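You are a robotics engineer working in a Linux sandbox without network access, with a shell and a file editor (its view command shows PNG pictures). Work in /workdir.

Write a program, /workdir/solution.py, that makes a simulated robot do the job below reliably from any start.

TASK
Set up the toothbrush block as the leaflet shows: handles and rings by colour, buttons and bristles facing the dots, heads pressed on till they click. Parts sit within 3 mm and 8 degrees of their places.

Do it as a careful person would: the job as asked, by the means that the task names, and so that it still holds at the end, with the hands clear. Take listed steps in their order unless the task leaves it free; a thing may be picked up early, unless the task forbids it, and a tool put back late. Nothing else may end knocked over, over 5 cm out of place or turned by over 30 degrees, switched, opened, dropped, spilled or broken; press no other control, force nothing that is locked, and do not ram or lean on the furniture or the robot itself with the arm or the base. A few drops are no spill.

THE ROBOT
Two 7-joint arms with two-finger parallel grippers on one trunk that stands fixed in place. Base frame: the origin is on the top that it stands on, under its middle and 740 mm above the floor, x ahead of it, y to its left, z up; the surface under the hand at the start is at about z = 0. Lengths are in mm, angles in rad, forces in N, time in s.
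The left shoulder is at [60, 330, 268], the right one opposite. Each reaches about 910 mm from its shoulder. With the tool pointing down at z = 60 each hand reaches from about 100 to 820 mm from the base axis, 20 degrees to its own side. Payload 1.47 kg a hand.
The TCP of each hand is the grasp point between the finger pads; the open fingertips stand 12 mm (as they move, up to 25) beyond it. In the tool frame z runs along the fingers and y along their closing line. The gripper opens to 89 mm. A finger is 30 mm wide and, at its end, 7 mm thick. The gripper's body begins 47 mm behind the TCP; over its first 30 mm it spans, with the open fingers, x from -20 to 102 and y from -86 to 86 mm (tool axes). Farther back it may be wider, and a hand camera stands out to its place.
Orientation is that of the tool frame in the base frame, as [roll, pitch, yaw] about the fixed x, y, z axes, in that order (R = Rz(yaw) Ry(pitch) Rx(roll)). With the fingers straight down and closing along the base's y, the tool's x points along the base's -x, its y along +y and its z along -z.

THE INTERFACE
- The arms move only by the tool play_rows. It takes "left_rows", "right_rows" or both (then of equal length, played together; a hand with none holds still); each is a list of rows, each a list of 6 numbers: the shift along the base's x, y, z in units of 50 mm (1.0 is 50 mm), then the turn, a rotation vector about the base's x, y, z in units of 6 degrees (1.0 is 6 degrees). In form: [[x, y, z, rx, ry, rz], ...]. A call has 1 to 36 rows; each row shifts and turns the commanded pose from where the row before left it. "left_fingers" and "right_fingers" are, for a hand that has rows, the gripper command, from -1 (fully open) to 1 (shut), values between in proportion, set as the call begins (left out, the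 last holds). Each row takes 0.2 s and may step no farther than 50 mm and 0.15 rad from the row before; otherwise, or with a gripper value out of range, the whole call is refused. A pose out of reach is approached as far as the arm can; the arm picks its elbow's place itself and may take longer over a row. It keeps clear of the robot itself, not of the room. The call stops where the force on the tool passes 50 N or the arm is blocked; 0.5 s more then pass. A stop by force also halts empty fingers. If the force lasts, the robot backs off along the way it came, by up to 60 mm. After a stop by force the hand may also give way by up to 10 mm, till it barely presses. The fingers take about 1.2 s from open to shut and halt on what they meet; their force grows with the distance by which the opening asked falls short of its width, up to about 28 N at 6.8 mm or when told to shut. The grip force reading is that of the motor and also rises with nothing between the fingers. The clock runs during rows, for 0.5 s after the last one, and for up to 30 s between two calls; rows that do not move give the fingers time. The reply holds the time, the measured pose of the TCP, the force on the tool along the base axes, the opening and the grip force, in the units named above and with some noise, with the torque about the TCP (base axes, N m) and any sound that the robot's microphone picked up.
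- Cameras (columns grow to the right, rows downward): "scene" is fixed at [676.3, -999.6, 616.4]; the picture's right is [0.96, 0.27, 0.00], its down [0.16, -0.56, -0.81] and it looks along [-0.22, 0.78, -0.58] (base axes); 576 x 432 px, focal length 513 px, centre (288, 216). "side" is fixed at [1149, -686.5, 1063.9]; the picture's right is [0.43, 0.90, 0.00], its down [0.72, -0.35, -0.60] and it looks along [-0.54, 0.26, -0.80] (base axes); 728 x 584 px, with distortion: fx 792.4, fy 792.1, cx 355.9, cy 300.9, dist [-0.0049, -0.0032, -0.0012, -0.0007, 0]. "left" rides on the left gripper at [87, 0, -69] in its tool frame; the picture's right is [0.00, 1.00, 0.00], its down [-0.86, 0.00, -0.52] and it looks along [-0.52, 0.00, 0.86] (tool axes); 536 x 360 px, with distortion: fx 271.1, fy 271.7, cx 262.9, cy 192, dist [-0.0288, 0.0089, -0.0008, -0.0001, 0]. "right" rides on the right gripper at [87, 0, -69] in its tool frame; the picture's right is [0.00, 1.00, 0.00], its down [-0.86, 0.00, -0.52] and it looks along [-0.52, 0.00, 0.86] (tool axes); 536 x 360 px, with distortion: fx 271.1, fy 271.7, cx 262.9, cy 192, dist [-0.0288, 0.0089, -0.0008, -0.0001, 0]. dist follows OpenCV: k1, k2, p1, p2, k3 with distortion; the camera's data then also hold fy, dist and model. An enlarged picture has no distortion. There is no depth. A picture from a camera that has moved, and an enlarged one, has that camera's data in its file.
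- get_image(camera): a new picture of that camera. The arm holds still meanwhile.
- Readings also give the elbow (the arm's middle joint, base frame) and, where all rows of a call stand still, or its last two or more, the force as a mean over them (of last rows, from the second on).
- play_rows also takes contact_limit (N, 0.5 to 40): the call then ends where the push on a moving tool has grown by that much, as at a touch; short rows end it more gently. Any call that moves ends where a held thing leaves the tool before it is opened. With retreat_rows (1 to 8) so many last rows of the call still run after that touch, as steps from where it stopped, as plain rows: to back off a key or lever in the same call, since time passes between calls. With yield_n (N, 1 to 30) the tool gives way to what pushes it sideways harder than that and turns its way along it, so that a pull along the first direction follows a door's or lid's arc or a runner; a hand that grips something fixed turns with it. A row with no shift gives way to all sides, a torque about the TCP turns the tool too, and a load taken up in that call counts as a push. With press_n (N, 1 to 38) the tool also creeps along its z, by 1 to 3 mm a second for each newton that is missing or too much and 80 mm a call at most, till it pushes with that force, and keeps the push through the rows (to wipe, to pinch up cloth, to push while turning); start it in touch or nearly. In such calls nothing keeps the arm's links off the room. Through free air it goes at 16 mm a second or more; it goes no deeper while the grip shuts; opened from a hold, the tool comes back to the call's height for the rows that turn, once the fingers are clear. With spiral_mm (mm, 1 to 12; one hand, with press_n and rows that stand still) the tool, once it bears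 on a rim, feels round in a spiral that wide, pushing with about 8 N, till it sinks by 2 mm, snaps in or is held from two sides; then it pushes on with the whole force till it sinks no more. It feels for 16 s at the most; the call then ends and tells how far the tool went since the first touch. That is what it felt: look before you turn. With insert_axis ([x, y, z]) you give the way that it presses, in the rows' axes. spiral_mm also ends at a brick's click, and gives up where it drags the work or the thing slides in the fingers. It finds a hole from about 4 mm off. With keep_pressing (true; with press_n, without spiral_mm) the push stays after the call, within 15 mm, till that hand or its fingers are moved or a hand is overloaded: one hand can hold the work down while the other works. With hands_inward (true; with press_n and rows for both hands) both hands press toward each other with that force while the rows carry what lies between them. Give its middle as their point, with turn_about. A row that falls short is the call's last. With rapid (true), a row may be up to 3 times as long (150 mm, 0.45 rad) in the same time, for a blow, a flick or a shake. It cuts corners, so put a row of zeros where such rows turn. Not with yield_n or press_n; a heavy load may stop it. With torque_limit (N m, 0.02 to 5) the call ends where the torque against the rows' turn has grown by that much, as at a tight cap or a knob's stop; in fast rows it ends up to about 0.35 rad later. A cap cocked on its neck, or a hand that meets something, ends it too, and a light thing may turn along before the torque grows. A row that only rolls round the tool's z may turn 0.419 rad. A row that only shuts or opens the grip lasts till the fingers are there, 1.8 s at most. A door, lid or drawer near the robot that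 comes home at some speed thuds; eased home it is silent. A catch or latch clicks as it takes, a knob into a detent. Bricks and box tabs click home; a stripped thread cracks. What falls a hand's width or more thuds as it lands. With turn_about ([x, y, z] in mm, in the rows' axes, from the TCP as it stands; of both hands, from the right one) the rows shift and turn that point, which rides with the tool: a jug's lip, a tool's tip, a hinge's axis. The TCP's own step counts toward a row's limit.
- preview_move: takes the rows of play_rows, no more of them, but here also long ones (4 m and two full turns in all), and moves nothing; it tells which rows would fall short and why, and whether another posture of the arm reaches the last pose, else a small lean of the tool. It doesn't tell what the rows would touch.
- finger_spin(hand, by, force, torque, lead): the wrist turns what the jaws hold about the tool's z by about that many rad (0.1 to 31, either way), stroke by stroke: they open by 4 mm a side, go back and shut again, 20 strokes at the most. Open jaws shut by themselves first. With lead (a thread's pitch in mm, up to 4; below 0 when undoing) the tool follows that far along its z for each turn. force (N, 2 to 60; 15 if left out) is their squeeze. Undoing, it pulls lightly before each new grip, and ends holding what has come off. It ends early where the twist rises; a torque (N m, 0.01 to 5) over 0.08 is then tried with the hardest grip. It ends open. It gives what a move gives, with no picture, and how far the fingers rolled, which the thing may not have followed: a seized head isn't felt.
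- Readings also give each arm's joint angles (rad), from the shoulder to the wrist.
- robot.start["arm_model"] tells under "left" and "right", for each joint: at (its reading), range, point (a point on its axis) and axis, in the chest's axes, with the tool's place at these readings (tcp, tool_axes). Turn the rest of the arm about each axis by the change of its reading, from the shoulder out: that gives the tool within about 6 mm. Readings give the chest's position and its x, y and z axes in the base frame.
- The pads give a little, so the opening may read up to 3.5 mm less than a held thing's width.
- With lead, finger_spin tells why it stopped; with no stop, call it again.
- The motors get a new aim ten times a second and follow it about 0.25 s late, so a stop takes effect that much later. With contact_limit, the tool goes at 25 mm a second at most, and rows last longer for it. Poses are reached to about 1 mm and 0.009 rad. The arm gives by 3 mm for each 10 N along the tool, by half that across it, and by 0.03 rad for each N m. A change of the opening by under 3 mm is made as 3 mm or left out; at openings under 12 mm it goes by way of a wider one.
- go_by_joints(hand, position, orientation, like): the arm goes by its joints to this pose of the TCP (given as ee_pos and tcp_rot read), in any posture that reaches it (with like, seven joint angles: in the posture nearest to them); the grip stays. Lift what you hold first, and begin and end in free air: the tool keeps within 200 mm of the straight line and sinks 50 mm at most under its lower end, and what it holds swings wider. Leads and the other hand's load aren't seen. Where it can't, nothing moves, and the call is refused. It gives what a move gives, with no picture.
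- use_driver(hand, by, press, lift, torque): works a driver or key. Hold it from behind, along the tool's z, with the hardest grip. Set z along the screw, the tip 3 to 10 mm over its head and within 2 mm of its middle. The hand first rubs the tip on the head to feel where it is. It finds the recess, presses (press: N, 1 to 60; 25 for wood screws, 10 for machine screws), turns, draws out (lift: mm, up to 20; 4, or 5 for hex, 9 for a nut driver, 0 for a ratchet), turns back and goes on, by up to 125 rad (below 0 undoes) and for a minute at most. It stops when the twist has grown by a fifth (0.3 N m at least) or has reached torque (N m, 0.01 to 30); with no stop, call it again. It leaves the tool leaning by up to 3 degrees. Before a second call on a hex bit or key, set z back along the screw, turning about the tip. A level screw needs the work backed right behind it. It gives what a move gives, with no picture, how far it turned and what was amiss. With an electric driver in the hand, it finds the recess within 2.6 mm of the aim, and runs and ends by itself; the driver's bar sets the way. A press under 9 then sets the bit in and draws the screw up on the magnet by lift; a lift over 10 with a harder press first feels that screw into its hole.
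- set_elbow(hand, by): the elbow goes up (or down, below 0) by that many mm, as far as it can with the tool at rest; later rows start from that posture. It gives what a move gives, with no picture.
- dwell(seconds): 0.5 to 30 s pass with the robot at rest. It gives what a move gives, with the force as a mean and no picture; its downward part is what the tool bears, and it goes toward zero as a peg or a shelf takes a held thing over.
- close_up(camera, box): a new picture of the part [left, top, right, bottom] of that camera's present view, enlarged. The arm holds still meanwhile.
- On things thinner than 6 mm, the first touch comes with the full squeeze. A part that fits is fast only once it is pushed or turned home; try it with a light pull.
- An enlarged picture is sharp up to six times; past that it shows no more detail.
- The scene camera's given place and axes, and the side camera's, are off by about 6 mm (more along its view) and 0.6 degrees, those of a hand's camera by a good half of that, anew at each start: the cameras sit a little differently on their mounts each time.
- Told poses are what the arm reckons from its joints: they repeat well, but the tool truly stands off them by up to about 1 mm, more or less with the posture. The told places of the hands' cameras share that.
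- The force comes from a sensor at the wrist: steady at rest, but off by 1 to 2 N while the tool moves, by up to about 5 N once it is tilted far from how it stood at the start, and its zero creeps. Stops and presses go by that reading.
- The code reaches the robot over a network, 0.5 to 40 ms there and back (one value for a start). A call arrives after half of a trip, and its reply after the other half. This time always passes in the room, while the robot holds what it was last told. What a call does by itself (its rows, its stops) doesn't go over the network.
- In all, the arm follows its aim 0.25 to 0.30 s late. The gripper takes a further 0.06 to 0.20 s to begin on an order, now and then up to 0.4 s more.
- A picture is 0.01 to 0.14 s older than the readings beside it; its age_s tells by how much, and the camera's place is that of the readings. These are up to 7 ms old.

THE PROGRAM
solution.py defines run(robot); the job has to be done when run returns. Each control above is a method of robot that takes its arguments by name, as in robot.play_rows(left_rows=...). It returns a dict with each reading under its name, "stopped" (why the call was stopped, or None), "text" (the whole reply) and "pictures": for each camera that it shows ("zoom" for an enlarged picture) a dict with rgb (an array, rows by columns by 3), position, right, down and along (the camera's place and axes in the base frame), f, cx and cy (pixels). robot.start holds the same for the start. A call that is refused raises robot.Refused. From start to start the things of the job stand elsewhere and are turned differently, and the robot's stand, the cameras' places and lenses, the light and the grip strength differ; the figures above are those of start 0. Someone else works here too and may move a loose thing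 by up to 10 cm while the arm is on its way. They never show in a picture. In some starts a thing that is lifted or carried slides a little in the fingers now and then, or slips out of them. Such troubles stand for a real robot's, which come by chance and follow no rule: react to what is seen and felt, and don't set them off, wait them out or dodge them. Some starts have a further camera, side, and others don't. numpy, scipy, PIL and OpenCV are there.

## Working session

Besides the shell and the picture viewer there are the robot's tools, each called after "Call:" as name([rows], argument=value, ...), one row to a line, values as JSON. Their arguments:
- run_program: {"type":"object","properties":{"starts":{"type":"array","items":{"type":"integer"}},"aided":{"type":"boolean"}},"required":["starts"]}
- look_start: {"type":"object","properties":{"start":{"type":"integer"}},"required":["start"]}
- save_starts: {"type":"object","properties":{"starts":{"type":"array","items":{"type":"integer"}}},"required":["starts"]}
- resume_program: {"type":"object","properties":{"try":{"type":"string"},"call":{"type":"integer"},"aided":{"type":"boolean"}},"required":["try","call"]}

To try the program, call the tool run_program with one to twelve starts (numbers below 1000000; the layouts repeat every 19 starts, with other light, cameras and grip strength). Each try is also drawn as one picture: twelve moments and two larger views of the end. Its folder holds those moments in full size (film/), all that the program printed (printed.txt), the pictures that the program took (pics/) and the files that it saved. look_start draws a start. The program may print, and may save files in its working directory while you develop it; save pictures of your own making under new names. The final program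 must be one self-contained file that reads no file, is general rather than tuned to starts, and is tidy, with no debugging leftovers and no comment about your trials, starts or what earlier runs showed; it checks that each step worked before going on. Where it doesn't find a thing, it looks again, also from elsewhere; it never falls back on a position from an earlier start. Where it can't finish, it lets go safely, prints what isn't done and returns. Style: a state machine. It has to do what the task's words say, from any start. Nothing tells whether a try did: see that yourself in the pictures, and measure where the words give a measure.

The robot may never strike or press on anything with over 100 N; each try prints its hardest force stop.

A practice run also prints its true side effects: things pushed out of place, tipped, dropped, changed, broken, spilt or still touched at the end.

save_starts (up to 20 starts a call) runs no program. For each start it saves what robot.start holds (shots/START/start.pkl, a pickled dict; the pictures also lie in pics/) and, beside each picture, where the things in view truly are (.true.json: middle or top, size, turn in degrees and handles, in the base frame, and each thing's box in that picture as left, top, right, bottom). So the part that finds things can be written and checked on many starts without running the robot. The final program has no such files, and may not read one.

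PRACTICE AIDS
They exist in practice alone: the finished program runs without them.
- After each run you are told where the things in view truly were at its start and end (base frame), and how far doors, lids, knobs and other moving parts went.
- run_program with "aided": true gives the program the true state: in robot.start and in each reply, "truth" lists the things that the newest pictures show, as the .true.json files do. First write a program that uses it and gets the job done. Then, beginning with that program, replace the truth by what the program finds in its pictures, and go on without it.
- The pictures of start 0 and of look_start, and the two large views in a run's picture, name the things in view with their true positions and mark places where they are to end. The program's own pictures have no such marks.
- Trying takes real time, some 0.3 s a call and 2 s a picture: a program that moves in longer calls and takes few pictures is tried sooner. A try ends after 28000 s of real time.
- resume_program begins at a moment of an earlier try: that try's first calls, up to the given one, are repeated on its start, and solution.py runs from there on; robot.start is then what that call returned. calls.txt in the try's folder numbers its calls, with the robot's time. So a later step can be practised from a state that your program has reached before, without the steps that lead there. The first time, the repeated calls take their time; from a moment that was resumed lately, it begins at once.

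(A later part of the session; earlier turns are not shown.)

```bash
cd /workdir; kill -- -1923 2>/dev/null; ps aux | grep python | head; ls; wc -l src/*.py; cat src/a_head.py src/b_shapes.py
```

```text
agent     1931 99.9  0.0      0     0 ?        Z    Jan02  10:35 [python3.13] <defunct>
agent     2073  0.0  0.0   4320  2640 ?        S    00:03   0:00 grep python
dev.py
mont.py
pics
pr.sh
rect.py
runs
shots
solution.py
src
start0
t1.py
t2.py
t3.py
t4.py
t5.py
t6.py
tab.py
truth.py
xbase.py
  141 src/a_head.py
  225 src/b_shapes.py
  245 src/c_vision.py
  221 src/d_motion.py
  832 total
"""Sets up the toothbrush block: handles, rings, heads, covers, tube and beaker, in that order.

Lengths are in mm, angles in rad, poses are 4 x 4 matrices in the base frame.  A part's own frame
has its origin in the middle of its foot, z along its axis and -y toward its button or bristles.
"""
import functools
import itertools
from dataclasses import dataclass, field

import cv2
import numpy as np
from scipy.optimize import least_squares
from scipy.spatial import ConvexHull
from scipy.spatial.transform import Rotation

HANDS = ("left", "right")
DEG = np.pi / 180
UP = np.array([0.0, 0.0, 1.0])


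class Setback(Exception):
    """A step did not work and has to be taken up afresh."""


# --------------------------------------------------------------------------- poses

def frame(shift=(0, 0, 0), turn=(0, 0, 0)):
    pose = np.eye(4)
    pose[:3, :3] = cv2.Rodrigues(np.array(turn, float))[0]
    pose[:3, 3] = shift
    return pose


def upright(x, y, z=0.0, yaw=0.0):
    return frame((x, y, z), (0, 0, yaw))


def inverse(pose):
    return np.linalg.inv(pose)


def apply(pose, points):
    return np.asarray(points, float) @ pose[:3, :3].T + pose[:3, 3]


def shifted(pose, by):
    moved = np.array(pose)
    moved[..., :3, 3] += by
    return moved


def raised(pose, by):
    return shifted(pose, by * UP)


def turn_between(start, end):
    """The rotation vector, in base axes, that turns one pose's axes into the other's."""
    return Rotation.from_matrix(end[..., :3, :3] @ np.swapaxes(start[..., :3, :3], -1, -2)).as_rotvec()


def yaw_of(pose):
    return np.arctan2(pose[1, 0] - pose[0, 1], pose[0, 0] + pose[1, 1])


def tilt_of(pose):
    return np.arccos(np.clip(pose[2, 2], -1, 1))


def wrapped(angle, period=2 * np.pi):
    return (angle + period / 2) % period - period / 2


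def length(vectors):
    return np.linalg.norm(vectors, axis=-1)


def unit(vectors):
    return vectors / np.maximum(length(vectors), 1e-9)[..., None]


def tool_down(azimuth, lean=0.0):
    """Fingers down with the camera toward the azimuth; a lean above 0 raises the camera's side."""
    return frame(turn=(0, 0, azimuth)) @ frame(turn=(np.pi, 0, 0)) @ frame(turn=(0, lean, 0))


# --------------------------------------------------------------------------- kinematics

class Chain:
    """One arm's kinematics, for many postures at once."""

    def __init__(self, model, chest):
        self.zero = np.array(model["at"])
        self.low, self.high = np.array(model["range"]).T
        self.points = apply(chest, model["point"])
        self.axes = unit(np.array(model["axis"]) @ chest[:3, :3].T)
        self.cross = np.array([np.cross(np.eye(3), axis) for axis in self.axes])
        tool = frame(model["tcp"], Rotation.from_matrix(np.array(model["tool_axes"]).T).as_rotvec())
        self.tool = chest @ tool
        self.shoulder = self.points[1]

    def forward(self, joints):
        """Tool poses, joint places and joint axes for postures (n, 7)."""
        angles = np.atleast_2d(joints) - self.zero
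        link = np.tile(np.eye(4), (len(angles), 1, 1))
        step = link.copy()
        points, axes = [], []
        for point, axis, cross, angle in zip(self.points, self.axes, self.cross, angles.T[:, :, None, None]):
            points.append(link[:, :3, :3] @ point + link[:, :3, 3])
            axes.append(link[:, :3, :3] @ axis)
            step[:, :3, :3] = np.eye(3) + np.sin(angle) * cross + (1 - np.cos(angle)) * (cross @ cross)
            step[:, :3, 3] = point - step[:, :3, :3] @ point
            link = link @ step
        return link @ self.tool, np.stack(points, 1), np.stack(axes, 1)

    def elbow_up(self, poses):
        """Rough postures with the elbow up, to start the solver from."""
        way = poses[:, :3, 3] - 247 * poses[:, :3, 2] - self.shoulder
        joints = np.tile([0.0, 0.0, 0.0, 1.9, 0.0, np.pi - 1.9, 0.0], (len(poses), 1))
        joints[:, 0] = np.arctan2(way[:, 1], way[:, 0]) * np.sign(self.axes[0, 2])
        tools, _, axes = self.forward(joints)
        joints[:, 6] = np.sum(turn_between(tools, poses) * axes[:, 6], axis=1)
        return joints

    def solve(self, poses, seed=None):
        """Postures for tool poses (n, 4, 4), and which of them are sound and clear of the joints' ends."""
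        joints = self.elbow_up(poses) if seed is None else np.array(np.broadcast_to(seed, (len(poses), 7)))
        free = [0, 1, 3, 4, 5, 6]
        unsolved = np.arange(len(poses))
        for _ in range(25):
            tools, points, axes = self.forward(joints[unsolved])
            miss = np.hstack([(poses[unsolved, :3, 3] - tools[:, :3, 3]) / 300, turn_between(tools, poses[unsolved])])
            slope = np.concatenate([np.cross(axes, tools[:, None, :3, 3] - points) / 300, axes], 2)[:, free]
            step = np.linalg.solve(slope @ slope.transpose(0, 2, 1) + 1e-3 * np.eye(6), slope @ miss[..., None])[..., 0]
            joints[unsolved[:, None], free] += step / np.maximum(1, 2.5 * np.abs(step).max(1))[:, None]
            unsolved = unsolved[length(miss) > 2e-3]
            if not len(unsolved):
                break
        joints[:, ::2] = wrapped(joints[:, ::2])
        sound = np.all((joints > self.low + 0.1) & (joints < self.high - 0.1), axis=1)
        sound[unsolved] = False
        return joints, sound


# --------------------------------------------------------------------------- shapes

@dataclass
class Solid:
    """A box, or a cylinder about its own z, swollen by a pad."""
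    pose: np.ndarray
    half: tuple
    round: bool = False
    pad: float = 0.0

    def at(self, pose):
        return Solid(pose @ self.pose, self.half, self.round, self.pad)

    def local(self, points):
        return (points - self.pose[:3, 3]) @ self.pose[:3, :3]

    def distance(self, points):
        x, y, z = np.moveaxis(np.abs(self.local(points)), -1, 0)
        if self.round:
            x, y = np.hypot(x, y), np.zeros_like(y)
        over = np.array([x - self.half[0], y - self.half[1], z - self.half[2]])
        return np.sqrt((np.maximum(over, 0) ** 2).sum(0)) + np.minimum(over.max(0), 0) - self.pad

    def hides(self, eyes, points):
        """Whether the sight lines from eyes to points pass through the solid's box."""
        start, end = self.local(eyes), self.local(points)
        half = (np.array(self.half) + 0.8 * self.pad) * ((0.85, 0.85, 1) if self.round else 1)
        first, second = (-half - start) / (end - start + 1e-9), (half - start) / (end - start + 1e-9)
        return np.maximum(np.minimum(first, second).max(-1), 0) < np.minimum(np.maximum(first, second).min(-1), 0.995)


def box(xs, ys, zs):
    spans = np.array([xs, ys, zs], float)
    return Solid(frame(spans.mean(1)), tuple(np.abs(spans[:, 1] - spans[:, 0]) / 2))


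def post(radius, low, high, x=0.0, y=0.0):
    return Solid(frame((x, y, (low + high) / 2)), (radius, radius, (high - low) / 2), True)


def circle(radius, z, count, x=0.0, y=0.0):
    angles = (np.arange(count) + 0.5) * 2 * np.pi / count
    return np.column_stack([x + radius * np.cos(angles), y + radius * np.sin(angles), np.full(count, z)])


def rectangle(xs, ys, z, step):
    corners = np.array([(xs[0], ys[0], z), (xs[1], ys[0], z), (xs[1], ys[1], z), (xs[0], ys[1], z)], float)
    return np.vstack([np.linspace(a, b, round(length(b - a) / step), endpoint=False)
                      for a, b in zip(corners, np.roll(corners, -1, 0))])


class Patch:
    """A flat patch on a thing's face, given by its border counterclockwise.

    An edge is four vectors: its middle, its way, and the normals of the two faces that meet in it.
    The paint names what sets the inside off from its surroundings in a picture.
    """

    def __init__(self, paint, border, pose=np.eye(4)):
        start, end, normal = apply(pose, border), apply(pose, np.roll(border, -1, 0)), pose[:3, 2]
        outward = 0.01 * unit(np.cross(end - start, normal))
        self.paint = paint
        self.edges = np.stack([(start + end) / 2, end - start, outward + normal, outward - normal], 1)


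class Body:
    """A stack of round or oval sections (z, radius in x[, radius in y]) about the z of a pose."""

    def __init__(self, paint, sections, pose=np.eye(4), sides=40):
        self.paint, self.to_own = paint, inverse(pose)
        self.sections = rows = np.array([(row[1], row[-1], row[0]) for row in sections], float)
        ends = rows[[0, -1]] * (0.01, 0.01, 1)
        between = [np.linspace(a, b, 1 + int(length(b - a) / 2.5), endpoint=False) for a, b in zip(rows, rows[1:])]
        net = apply(pose, np.vstack([ends[:1], *between, rows[-1:], ends[1:]])[:, None] * circle(1, 1, sides))
        after = np.roll(net, -1, 1)
        faces = unit(np.cross(after[1:] - net[:-1], net[1:] - after[:-1]))
        around = np.stack([(net + after)[1:-1] / 2, (after - net)[1:-1], faces[:-1], faces[1:]], 2)
        along = np.stack([(net[1:] + net[:-1]) / 2, net[1:] - net[:-1], faces, np.roll(faces, 1, 1)], 2)[1:-1]
        self.edges = np.vstack([around.reshape(-1, 4, 3), along.reshape(-1, 4, 3)])

    def encloses(self, points):
        x, y, z = np.moveaxis(apply(self.to_own, points), -1, 0)
        a, b = (np.maximum(np.interp(z, self.sections[:, 2], self.sections[:, i], 0, 0) - 0.1, 1e-6) for i in (0, 1))
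        return (x / a) ** 2 + (y / b) ** 2 < 1


@dataclass(eq=False)
class Kind:
    """A sort of thing: its shape, its looks, and where the fingers take it."""
    solids: list
    pieces: list
    mark: tuple = ()        # a paint, and a point that always shows it
    grain: float = 4.0      # the step of a search for it
    period: float = 0.0     # the turn about its axis after which it looks the same; 0 for any
    holds: tuple = ()       # (height on the axis, width there, depth from the fingertips, offset along the pads)
    lead: float = 0.0       # the way it goes down into or over its seat

    def __post_init__(self):
        self.edges = np.vstack([piece.edges for piece in self.pieces])
        self.owners = np.repeat(np.arange(len(self.pieces)), [len(piece.edges) for piece in self.pieces])
        self.sharp = np.sum(self.edges[:, 2] * self.edges[:, 3], 1) < 0.8
        self.height = self.edges[:, 0, 2].max()
        self.radius = length(self.edges[:, 0, :2]).max()

    def showing(self, eye):
        """The edges that show from an eye in the thing's frame, and which of them bound its outline."""
        facing = np.einsum("ij,ikj->ki", unit(eye - self.edges[:, 0]), self.edges[:, 2:])
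        bounding = facing[0] * facing[1] < 0
        chosen = np.flatnonzero(bounding | self.sharp & (facing.min(0) > 0.1))
        middles = self.edges[chosen, :1]
        rays = middles + np.geomspace(0.6, 160, 40)[:, None] * unit(eye - middles)
        for piece in self.pieces:
            if isinstance(piece, Body):
                clear = ~piece.encloses(rays).any(1)
                chosen, rays = chosen[clear], rays[clear]
        return chosen, bounding[chosen]

    def balls(self):
        """Spheres (x, y, z, radius) that fill the thing roughly."""
        rows = []
        for solid in self.solids:
            radius, reach = solid.half[0], max(solid.half[2] - solid.half[0], 0)
            heights = np.linspace(-reach, reach, 2 + int(reach / 5))
            rows += [(*(solid.pose[:3, 3] + z * UP), radius) for z in heights]
        return np.array(rows)


HOLES = {"teal": (-98, 14.2), "pink": (-36, 14.2), "tube": (22, 15.7), "beaker": (88, 28.0)}    # x and radius
BLOCK_TOP, HOLE_FLOOR, RACK_TOP = 30.0, 7.0, 10.0
FRONT = frame(turn=(np.pi / 2, 0, 0))                           # z toward a part's front
SHEET = frame((0, -96, 3), (62 * DEG, 0, 0))                    # the leaflet's face, y up the page
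FULL_TURN = 2 * np.pi

BLOCK = Kind([box((-128, 128), (-42, 42), (0, BLOCK_TOP))],
             [Patch("grey", rectangle((-128, 128), (-42, 42), BLOCK_TOP, 6)),
              *(Patch("dark", circle(radius, BLOCK_TOP, 36, x)) for x, radius in HOLES.values()),
              *(Patch(colour, circle(6, BLOCK_TOP, 24, HOLES[colour][0], -28)) for colour in ("teal", "pink"))],
             mark=("grey", (-7, 0, BLOCK_TOP)), grain=6, period=FULL_TURN)
RACK = Kind([box((-25, 175), (-25, 25), (0, RACK_TOP))] + [post(5, 0, 26, x) for x in (0, 50, 100, 150)],
            [Patch("light", rectangle((-25, 175), (-25, 25), RACK_TOP, 4))], period=FULL_TURN)
LEAFLET = Kind([box((-220, 220), (-8, 305), (-130, 8)).at(SHEET)],
               [Patch("cool", rectangle((-210, 210), (0, 297), 0, 14), SHEET),
                Patch("dark", rectangle((14, 190), (16, 74), 0, 4), SHEET)],
               mark=("grey", apply(SHEET, (100, 45, 0))), grain=9, period=FULL_TURN)
HANDLE = Kind([post(13.5, 0, 132), post(4, 132, 158)],
              [Body("own", [(0, 12.3), (1.5, 13.4), (80, 13.5), (100, 13.1), (118, 12.1), (132, 10.3)]),
               Body("plain", [(132, 4.2), (137.5, 4.2)], sides=12),
               Body("plain", [(137.5, 2.1), (156, 2.1), (158, 1.2)], sides=10),
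               Body("plain", [(12.6, 5), (14.4, 5)], raised(FRONT, 90), 24)],
              mark=("own", (0, 0, 115)), period=FULL_TURN, holds=[(100, 26.5, 10, 0), (70, 27, 10, 0)], lead=23)
RING = Kind([post(10, 0, 6)], [Body("own", [(0, 9.2), (0.8, 10), (5.2, 10), (6, 9.2)])],
            mark=("own", (7, 0, 6)), grain=2.5, holds=[(3.5, 20, 2.2, 0), (4, 20, 1.8, 9), (4, 20, 1.8, -9)], lead=26)
HEAD = Kind([post(7.5, 0, 55), post(9, 55, 69, y=-3)],
            [Body("cool", [(0, 7.3), (13, 7.3), (42, 3.5), (56, 3.0)], sides=32),
             Body("cool", [(-2.6, 6.5), (2.6, 6.5)], raised(FRONT, 62.2), 28),
             Body("cool", [(2.6, 5.7), (9.7, 5.7)], raised(FRONT, 62.2), 20)],
            mark=("cool", (0, 0, 62)), grain=3, period=FULL_TURN,
            holds=[(9, 15, 5, 0), (9, 15, 4, 8), (9, 15, 4, -8)], lead=7)
COVER = Kind([post(13.5, 0, 36)], [Body("cool", [(0, 13.4), (33.5, 13.4), (36, 11)])],
             mark=("blue", (0, 0, 30)), holds=[(23, 27, 9, 0)], lead=34)
TUBE = Kind([post(15, 0, 40), box((-19.5, 19.5), (-13, 13), (40, 85)), box((-23, 23), (-7, 7), (85, 130))],
            [Body("green", [(0, 15), (25, 15), (37, 15.6, 13.4)]), Body("cool", [(37, 15.6, 13.4), (108, 21.6, 3.6)]),
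             Body("green", [(108, 21.6, 3.6), (130, 23, 0.6)])],
            mark=("green", (0, 0, 122)), period=np.pi, holds=[(100, 13, 10, 0)], lead=23)
BEAKER = Kind([post(29.5, 0, 85)],
              [Body("light", [(0, 26.5), (25, 27), (85, 29.5)], sides=48), Patch("dark", circle(27.2, 85, 72))],
              mark=("dark", (0, 0, 85)), grain=3, holds=[(80, 59, 12, 0)], lead=23)


@dataclass(eq=False)
class Thing:
    name: str
    kind: Kind
    colour: str = ""
    base: "Thing" = None        # what it goes in or on
    seat: np.ndarray = None     # its place in the frame of that
    pose: np.ndarray = None     # None while it is not known
    last_seen: np.ndarray = None
    done: bool = False
    attempts: int = 0

    def solids(self):
        return [] if self.pose is None else [solid.at(self.pose) for solid in self.kind.solids]

    def paint(self, name):
        return PAINTS.index(self.colour if name == "own" else name)

    def middle(self):
        return apply(self.pose, UP * self.kind.height / 2)


# --------------------------------------------------------------------------- the robot's own shape

FULL_OPENING, PALM = 89.0, 46.5
LENS = frame((87, 0, -69), (0, -0.5443, 0)) @ frame(turn=(0, 0, np.pi / 2))     # a hand's camera in its tool frame
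POLE = [post(51, 0, 42), post(46, 42, 80), box((-120, 78), (-28, 28), (79, 102)), post(22, 100, 120, -85),
        post(20, 0, 900).at(frame((0, 0, 95), (0, -0.2, 0)))]
BODY_BALLS = np.array(
    [(x, y, -59, 12.5) for x in (-10, 4, 18) for y in range(-40, 41, 16)]
    + [(3, y, -85, 32) for y in (-22, 0, 22)] + [(0, y, -118, 37) for y in (-17, 17)]
    + [(-43, y, z, 17) for y in (-8, 8) for z in (-93, -109)]
    + [(93, 0, -83, 23), (50, 0, -115, 12), (65, 0, -105, 12), (78, 0, -95, 12)]
    + [(0, 0, z, 52) for z in (-170, -215, -255)])


def fingertips(opening):
    """How far the fingertips stand beyond the TCP."""
    return np.sqrt(55 ** 2 - (opening / 2 - 9) ** 2) - 30


def finger_balls(opening):
    y, z = opening / 2, fingertips(opening)
    one = np.array([(x, y + 3.5, z - back, 3.5) for x in (-12.5, -6, 0, 6, 12.5) for back in (3.5, 9)]
                   + [(x, y + 7, z - back, 7) for x in (-9, 0, 9) for back in (17, 27, 37)]
                   + [(x, y + 11.5, z - 47, 8.5) for x in (-7, 7)]
                   + [(0, y + 20, z - 55, 11), (0, y + 28, z - 62, 11), (0, y + 41, z - 72, 12)])
    return np.vstack([one, one * (1, -1, 1, 1)])


def finger_solids(opening):
    y, z = opening / 2, fingertips(opening)
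    spans = (((0, 7.5), (z - 10, z + 0.5)), ((0, 15), (z - 41, z - 10)), ((3, 50), (z - 75, z - 41)))
    return [box((-16.5, 16.5), side * (y + np.array(ys)), zs) for side in (-1, 1) for ys, zs in spans]
```

```bash
cd /workdir; cat src/c_vision.py
```

```text
# --------------------------------------------------------------------------- pictures

PAINTS = ("teal", "pink", "green", "blue", "grey", "cool", "plain", "dark", "light")


def ramp(values, none, full):
    return np.clip((values - none) / (full - none), 0, 1)


class View:
    """A picture without distortion, with its camera's pose and the solids of the hand that shows in it."""

    def __init__(self, picture, mount=np.eye(4), opening=None):
        self.rgb = np.ascontiguousarray(picture["rgb"])
        self.focus = np.array([picture["f"], picture.get("fy", picture["f"])])
        self.centre = np.array([picture["cx"], picture["cy"]]) - 0.5
        self.size = np.array(self.rgb.shape[1::-1])
        if "dist" in picture:
            matrix = np.vstack([np.column_stack([np.diag(self.focus), self.centre]), UP])
            maps = cv2.initUndistortRectifyMap(matrix, np.array(picture["dist"], float), None, matrix,
                                               self.size.tolist(), cv2.CV_32FC1)
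            self.rgb = cv2.remap(self.rgb, *maps, cv2.INTER_LINEAR, borderMode=cv2.BORDER_REPLICATE)
        axes = np.column_stack([picture[axis] for axis in ("right", "down", "along")])
        self.told = frame(picture["position"], Rotation.from_matrix(axes).as_rotvec())
        self.pose = self.told @ mount
        self.tool = self.told @ inverse(LENS)
        self.fingers = [] if opening is None else [solid.at(self.tool) for solid in finger_solids(opening)]

    @property
    def eye(self):
        return self.pose[:3, 3]

    def project(self, points):
        seen = (points - self.eye) @ self.pose[:3, :3]
        return self.centre + self.focus * seen[..., :2] / np.maximum(seen[..., 2:], 1)

    def scale(self, point):
        """Pixels a millimetre."""
        return self.focus[0] / max((point - self.eye) @ self.pose[:3, 2], 30)

    def frames(self, pixels, border=3):
        return np.all((pixels > border) & (pixels < self.size - 1 - border), axis=-1)

    def sees(self, points, blockers=()):
        seen = self.frames(self.project(points))
        for solid in [*self.fingers, *blockers]:
            seen &= ~solid.hides(self.eye, points)
        return seen

    def in_front(self, blockers, point, radius):
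        """Those of the solids that stand near the sight line to a point."""
        line = np.linspace(self.eye, point, 24)
        return [solid for solid in blockers if solid.distance(line).min() < radius + 15]

    def tones(self):
        return cv2.GaussianBlur(np.log(self.rgb.astype(np.float32) + 25), (0, 0), 0.8)

    def paints(self):
        """One map for each of PAINTS; a step of 1 is a clear one, and above 0.5 a pixel may have that paint."""
        red, green, blue = np.moveaxis(np.log(cv2.GaussianBlur(self.rgb.astype(np.float32), (0, 0), 0.7) + 8), 2, 0)
        redder, yellower, warmth, light = red - green, green - blue, red - blue, (red + green + blue) / 3
        darker = (cv2.blur(light, (91, 91)) - light) / 0.3
        return np.dstack([
            ramp(-redder, 0.15, 0.4) * ramp(-warmth, 0.0, 0.25) * ramp(yellower, -0.14, -0.05),
            ramp(redder - yellower, 0.1, 0.3),
            ramp(-redder, 0.03, 0.2) * ramp(yellower + 0.35 * redder, -0.03, 0.06),
            ramp(-warmth, -0.14, 0.1) * ramp(redder, -0.6, -0.4),
            ramp(np.abs(warmth - 0.05), 0.4, 0.2) * ramp(np.percentile(red[::4, ::4], 75) - red, 0.1, 0.35),
            (0.48 - np.clip(warmth, -0.3, 0.8)) / 0.3,
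            -np.abs(redder) / 0.3,
            0.5 + darker,
            0.5 - darker]).astype(np.float32)

    def spots(self, pixels):
        """Rows and columns of the pixels nearest to these places."""
        places = np.clip(np.rint(pixels), 0, self.size - 1).astype(int)
        return places[..., 1], places[..., 0]


class Outline:
    """The edges of a thing that a view would show if it had a given pose."""

    def __init__(self, thing, pose, view, blockers=None, most=400):
        kind = thing.kind
        chosen, bounding = kind.showing(apply(inverse(pose), view.eye))
        points = apply(pose, kind.edges[chosen, 0])
        kept = np.arange(len(chosen)) if blockers is None else np.flatnonzero(view.sees(points, blockers))
        self.share = len(kept) / max(len(chosen), 1)
        kept = kept[np.linspace(0, len(kept) - 1, min(most, len(kept))).astype(int)]
        edges = kind.edges[chosen[kept]] @ pose[:3, :3].T
        self.view, self.points, self.bounding = view, points[kept], bounding[kept]
        self.owners = kind.owners[chosen[kept]]
        self.paints = np.array([thing.paint(piece.paint) for piece in kind.pieces])[self.owners]
        self.scale = view.scale(apply(pose, UP * kind.height / 2))
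        self.pixels = view.project(self.points)
        across = unit(view.project(self.points + 0.1 * edges[:, 1]) - self.pixels)[:, ::-1] * (1, -1)
        outward = view.project(self.points + 0.1 * (edges[:, 2] + edges[:, 3])) - self.pixels
        self.normals = across * np.where(np.sum(across * outward, 1) < 0, -1, 1)[:, None]

    def support(self, slack, shifts=np.zeros((1, 3))):
        """How well the picture bears out each edge (-1 to 1) within a slack in mm, for each shift of the thing."""
        view, reach = self.view, self.normals * max(1.6, slack * self.scale)
        pixels = view.project(self.points + shifts[:, None])
        inside, outside = view.spots(pixels - reach), view.spots(pixels + reach)
        painted = np.clip(view.paints[(*inside, self.paints)] - view.paints[(*outside, self.paints)], -1, 1)
        contrast = np.minimum(np.abs(view.tones[inside] - view.tones[outside]).sum(-1) / 0.4, 1)
        return np.where(self.bounding, 0.75 * painted + 0.25 * contrast, 0.4 * contrast) * view.frames(pixels)

    def offsets(self, slack):
        """Pixels along each edge's normal to the nearest clear step in the picture, and how clear that is."""
        reach = max(2.0, slack * self.scale)
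        steps = np.arange(-np.ceil(reach) - 2, np.ceil(reach) + 2.1, 0.5)
        places = (self.pixels[:, None] + steps[:, None] * self.normals[:, None]).astype(np.float32)
        along = (self.normals[:, None, ::-1] * (1.5, -1.5)).astype(np.float32)
        tones = sum(cv2.remap(self.view.tones, places + side * along, None, cv2.INTER_LINEAR,
                              borderMode=cv2.BORDER_REPLICATE) for side in (-1, 0, 1)) / 3
        slope = length(tones[:, 4:] - tones[:, :-4]) / 2
        before, here, after, steps = slope[:, :-2], slope[:, 1:-1], slope[:, 2:], steps[3:-3]
        worth = ((here >= before) & (here > after)) * np.sqrt(here) * np.exp(-0.7 * (steps / reach) ** 2)
        best = np.arange(len(worth)), worth.argmax(1)
        fine = 0.25 * (after[best] - before[best]) / np.maximum(2 * here[best] - before[best] - after[best], 1e-6)
        return steps[best[1]] + np.clip(fine, -0.5, 0.5), ramp(here[best], 0.012, 0.05) * (worth[best] > 0)


# --------------------------------------------------------------------------- fitting shapes to pictures

@dataclass
class Fit:
    pose: np.ndarray
    sharp: float    # the share of the outline that lies on edges of the picture
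    painted: float  # how well the colours agree
    share: float    # the share of the outline that is in sight

    @property
    def worth(self):
        return self.sharp + self.painted


def freedom(shifts, turns=()):
    """Ways in which a pose may be off, as rows of shift and turn, each as long as that error is likely to be."""
    return np.array([(*shift, 0, 0, 0) for shift in shifts] + [(0, 0, 0, *turn) for turn in turns], float)


ON_TABLE = freedom([(10, 0, 0), (0, 10, 0), (0, 0, 0.3)], [(0, 0, 0.1)])
ANY_WAY = freedom(10 * np.eye(3), 0.15 * np.eye(3))


def nudged(pose, change, pivot):
    return frame(pivot + change[:3], change[3:]) @ frame(-pivot) @ pose


def grid(first, second, reach, step):
    counts = np.arange(-round(reach / step), round(reach / step) + 1) * step
    return (counts[:, None, None] * unit(first) + counts[:, None] * unit(second)).reshape(-1, 3)


def outlines(thing, pose, views, blockers, most=400):
    middle, radius = apply(pose, UP * thing.kind.height / 2), np.hypot(thing.kind.height / 2, thing.kind.radius)
    found = [Outline(thing, pose, view, view.in_front(blockers, middle, radius), most) for view in views]
    return [outline for outline in found if len(outline.points) > 7]


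def slide(thing, pose, views, blockers, ways, reach):
    """The best pose among shifts along the first two ways, from coarse to fine."""
    while reach > 1.2:
        step = max(reach / 7, 0.5)
        shifts = grid(ways[0, :3], ways[1, :3], reach, step)
        support = sum(line.support(step, shifts).mean(1) for line in outlines(thing, pose, views, blockers, 150))
        pose, reach = shifted(pose, shifts[np.argmax(support - 0.02 * length(shifts) / reach)]), 1.5 * step
    return pose


def fit(thing, pose, views, blockers=(), ways=ON_TABLE, reach=8.0, slacks=(2, 1.4, 1, 0.7, 0.45, 0.3)):
    """Draws a thing's outline onto the edges in the views."""
    pose = slide(thing, pose, views, blockers, ways, reach)
    used = np.zeros(len(ways))
    for slack in slacks:
        lines = outlines(thing, pose, views, blockers)
        if not lines:
            break
        pivot = apply(pose, UP * thing.kind.height / 2)
        slopes = np.vstack([np.column_stack([
            np.sum((line.view.project(line.points + 0.01 * (way[:3] + np.cross(way[3:], line.points - pivot)))
                    - line.pixels) * line.normals, 1) * 100 for way in ways]) for line in lines])
        offsets, clear = np.hstack([line.offsets(slack) for line in lines])
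        spread = np.hstack([np.full(len(line.points), max(0.6, 0.3 * slack * line.scale)) for line in lines])
        change = np.zeros(len(ways))
        for widen in (3, 2, 1, 1):
            weights = 0.15 * clear / (1 + ((offsets - slopes @ change) / (widen * spread)) ** 2) ** 2
            change = np.linalg.solve(slopes.T * weights @ slopes + np.eye(len(ways)), slopes.T * weights @ offsets - used)
        used += change
        pose = nudged(pose, change @ ways, pivot)
    return judge(thing, pose, views, blockers)


def judge(thing, pose, views, blockers=()):
    lines = outlines(thing, pose, views, blockers)
    if not lines:
        return Fit(pose, 0.0, 0.0, 0.0)
    sharp, painted = [], []
    for line in lines:
        offsets, clear = line.offsets(0.6)
        sharp += [*(clear * (np.abs(offsets) < max(1.0, 0.35 * line.scale)))[line.bounding]]
        painted += [*line.support(1.2)[0, line.bounding]]
    return Fit(pose, np.mean(sharp + [0]), np.mean(painted + [0]), max(line.share for line in lines))


def search(thing, view, stances, blockers=(), most=3):
    """The likeliest poses of a thing in a whole picture.  A stance is a pose at the origin that it may have."""
    kind, tile = thing.kind, 100.0
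    cells = grid(*np.eye(3)[:2], tile / 2, kind.grain)
    tiles = grid(*np.eye(3)[:2], 9 * tile, tile)
    tiles = tiles[(tiles[:, 0] >= -tile) & view.frames(view.project(tiles + UP * kind.height / 2), -60)]
    marked = view.paints[..., thing.paint(kind.mark[0])] > 0.5
    found = []
    for middle in tiles:
        spots = {}
        for stance in stances:
            mark = apply(stance, kind.mark[1])
            if (height := round(mark[2])) not in spots:
                pixels = view.project(middle + cells + UP * height)
                shifts = cells[marked[view.spots(pixels)] & view.frames(pixels)]
                spots[height] = shifts[view.sees(middle + shifts + UP * height, blockers)] if len(shifts) else shifts
            if len(shifts := spots[height]):
                pose = shifted(stance, middle - mark * (1, 1, 0))
                line = Outline(thing, pose, view, most=70)
                support = line.support(0.8 * kind.grain, shifts)[:, line.bounding].mean(1)
                found.append((support.max(), shifted(pose, shifts[support.argmax()])))
    best = []
    for support, pose in sorted(found, key=lambda entry: -entry[0]):
        ends = apply(pose, [kind.mark[1], (0, 0, 0)])
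        if support > 0.2 and all(length(ends - apply(other, [kind.mark[1], (0, 0, 0)])).max() > 20 for _, other in best):
            best.append((support, pose))
            if len(best) == most:
                break
    return best


def standing(kind, height=0.0):
    step = min(2.2 * kind.grain / kind.radius, np.pi / 4) if kind.radius > 20 else FULL_TURN
    return [upright(0, 0, height, yaw) for yaw in np.arange(0, kind.period or 1e-3, step)]
```

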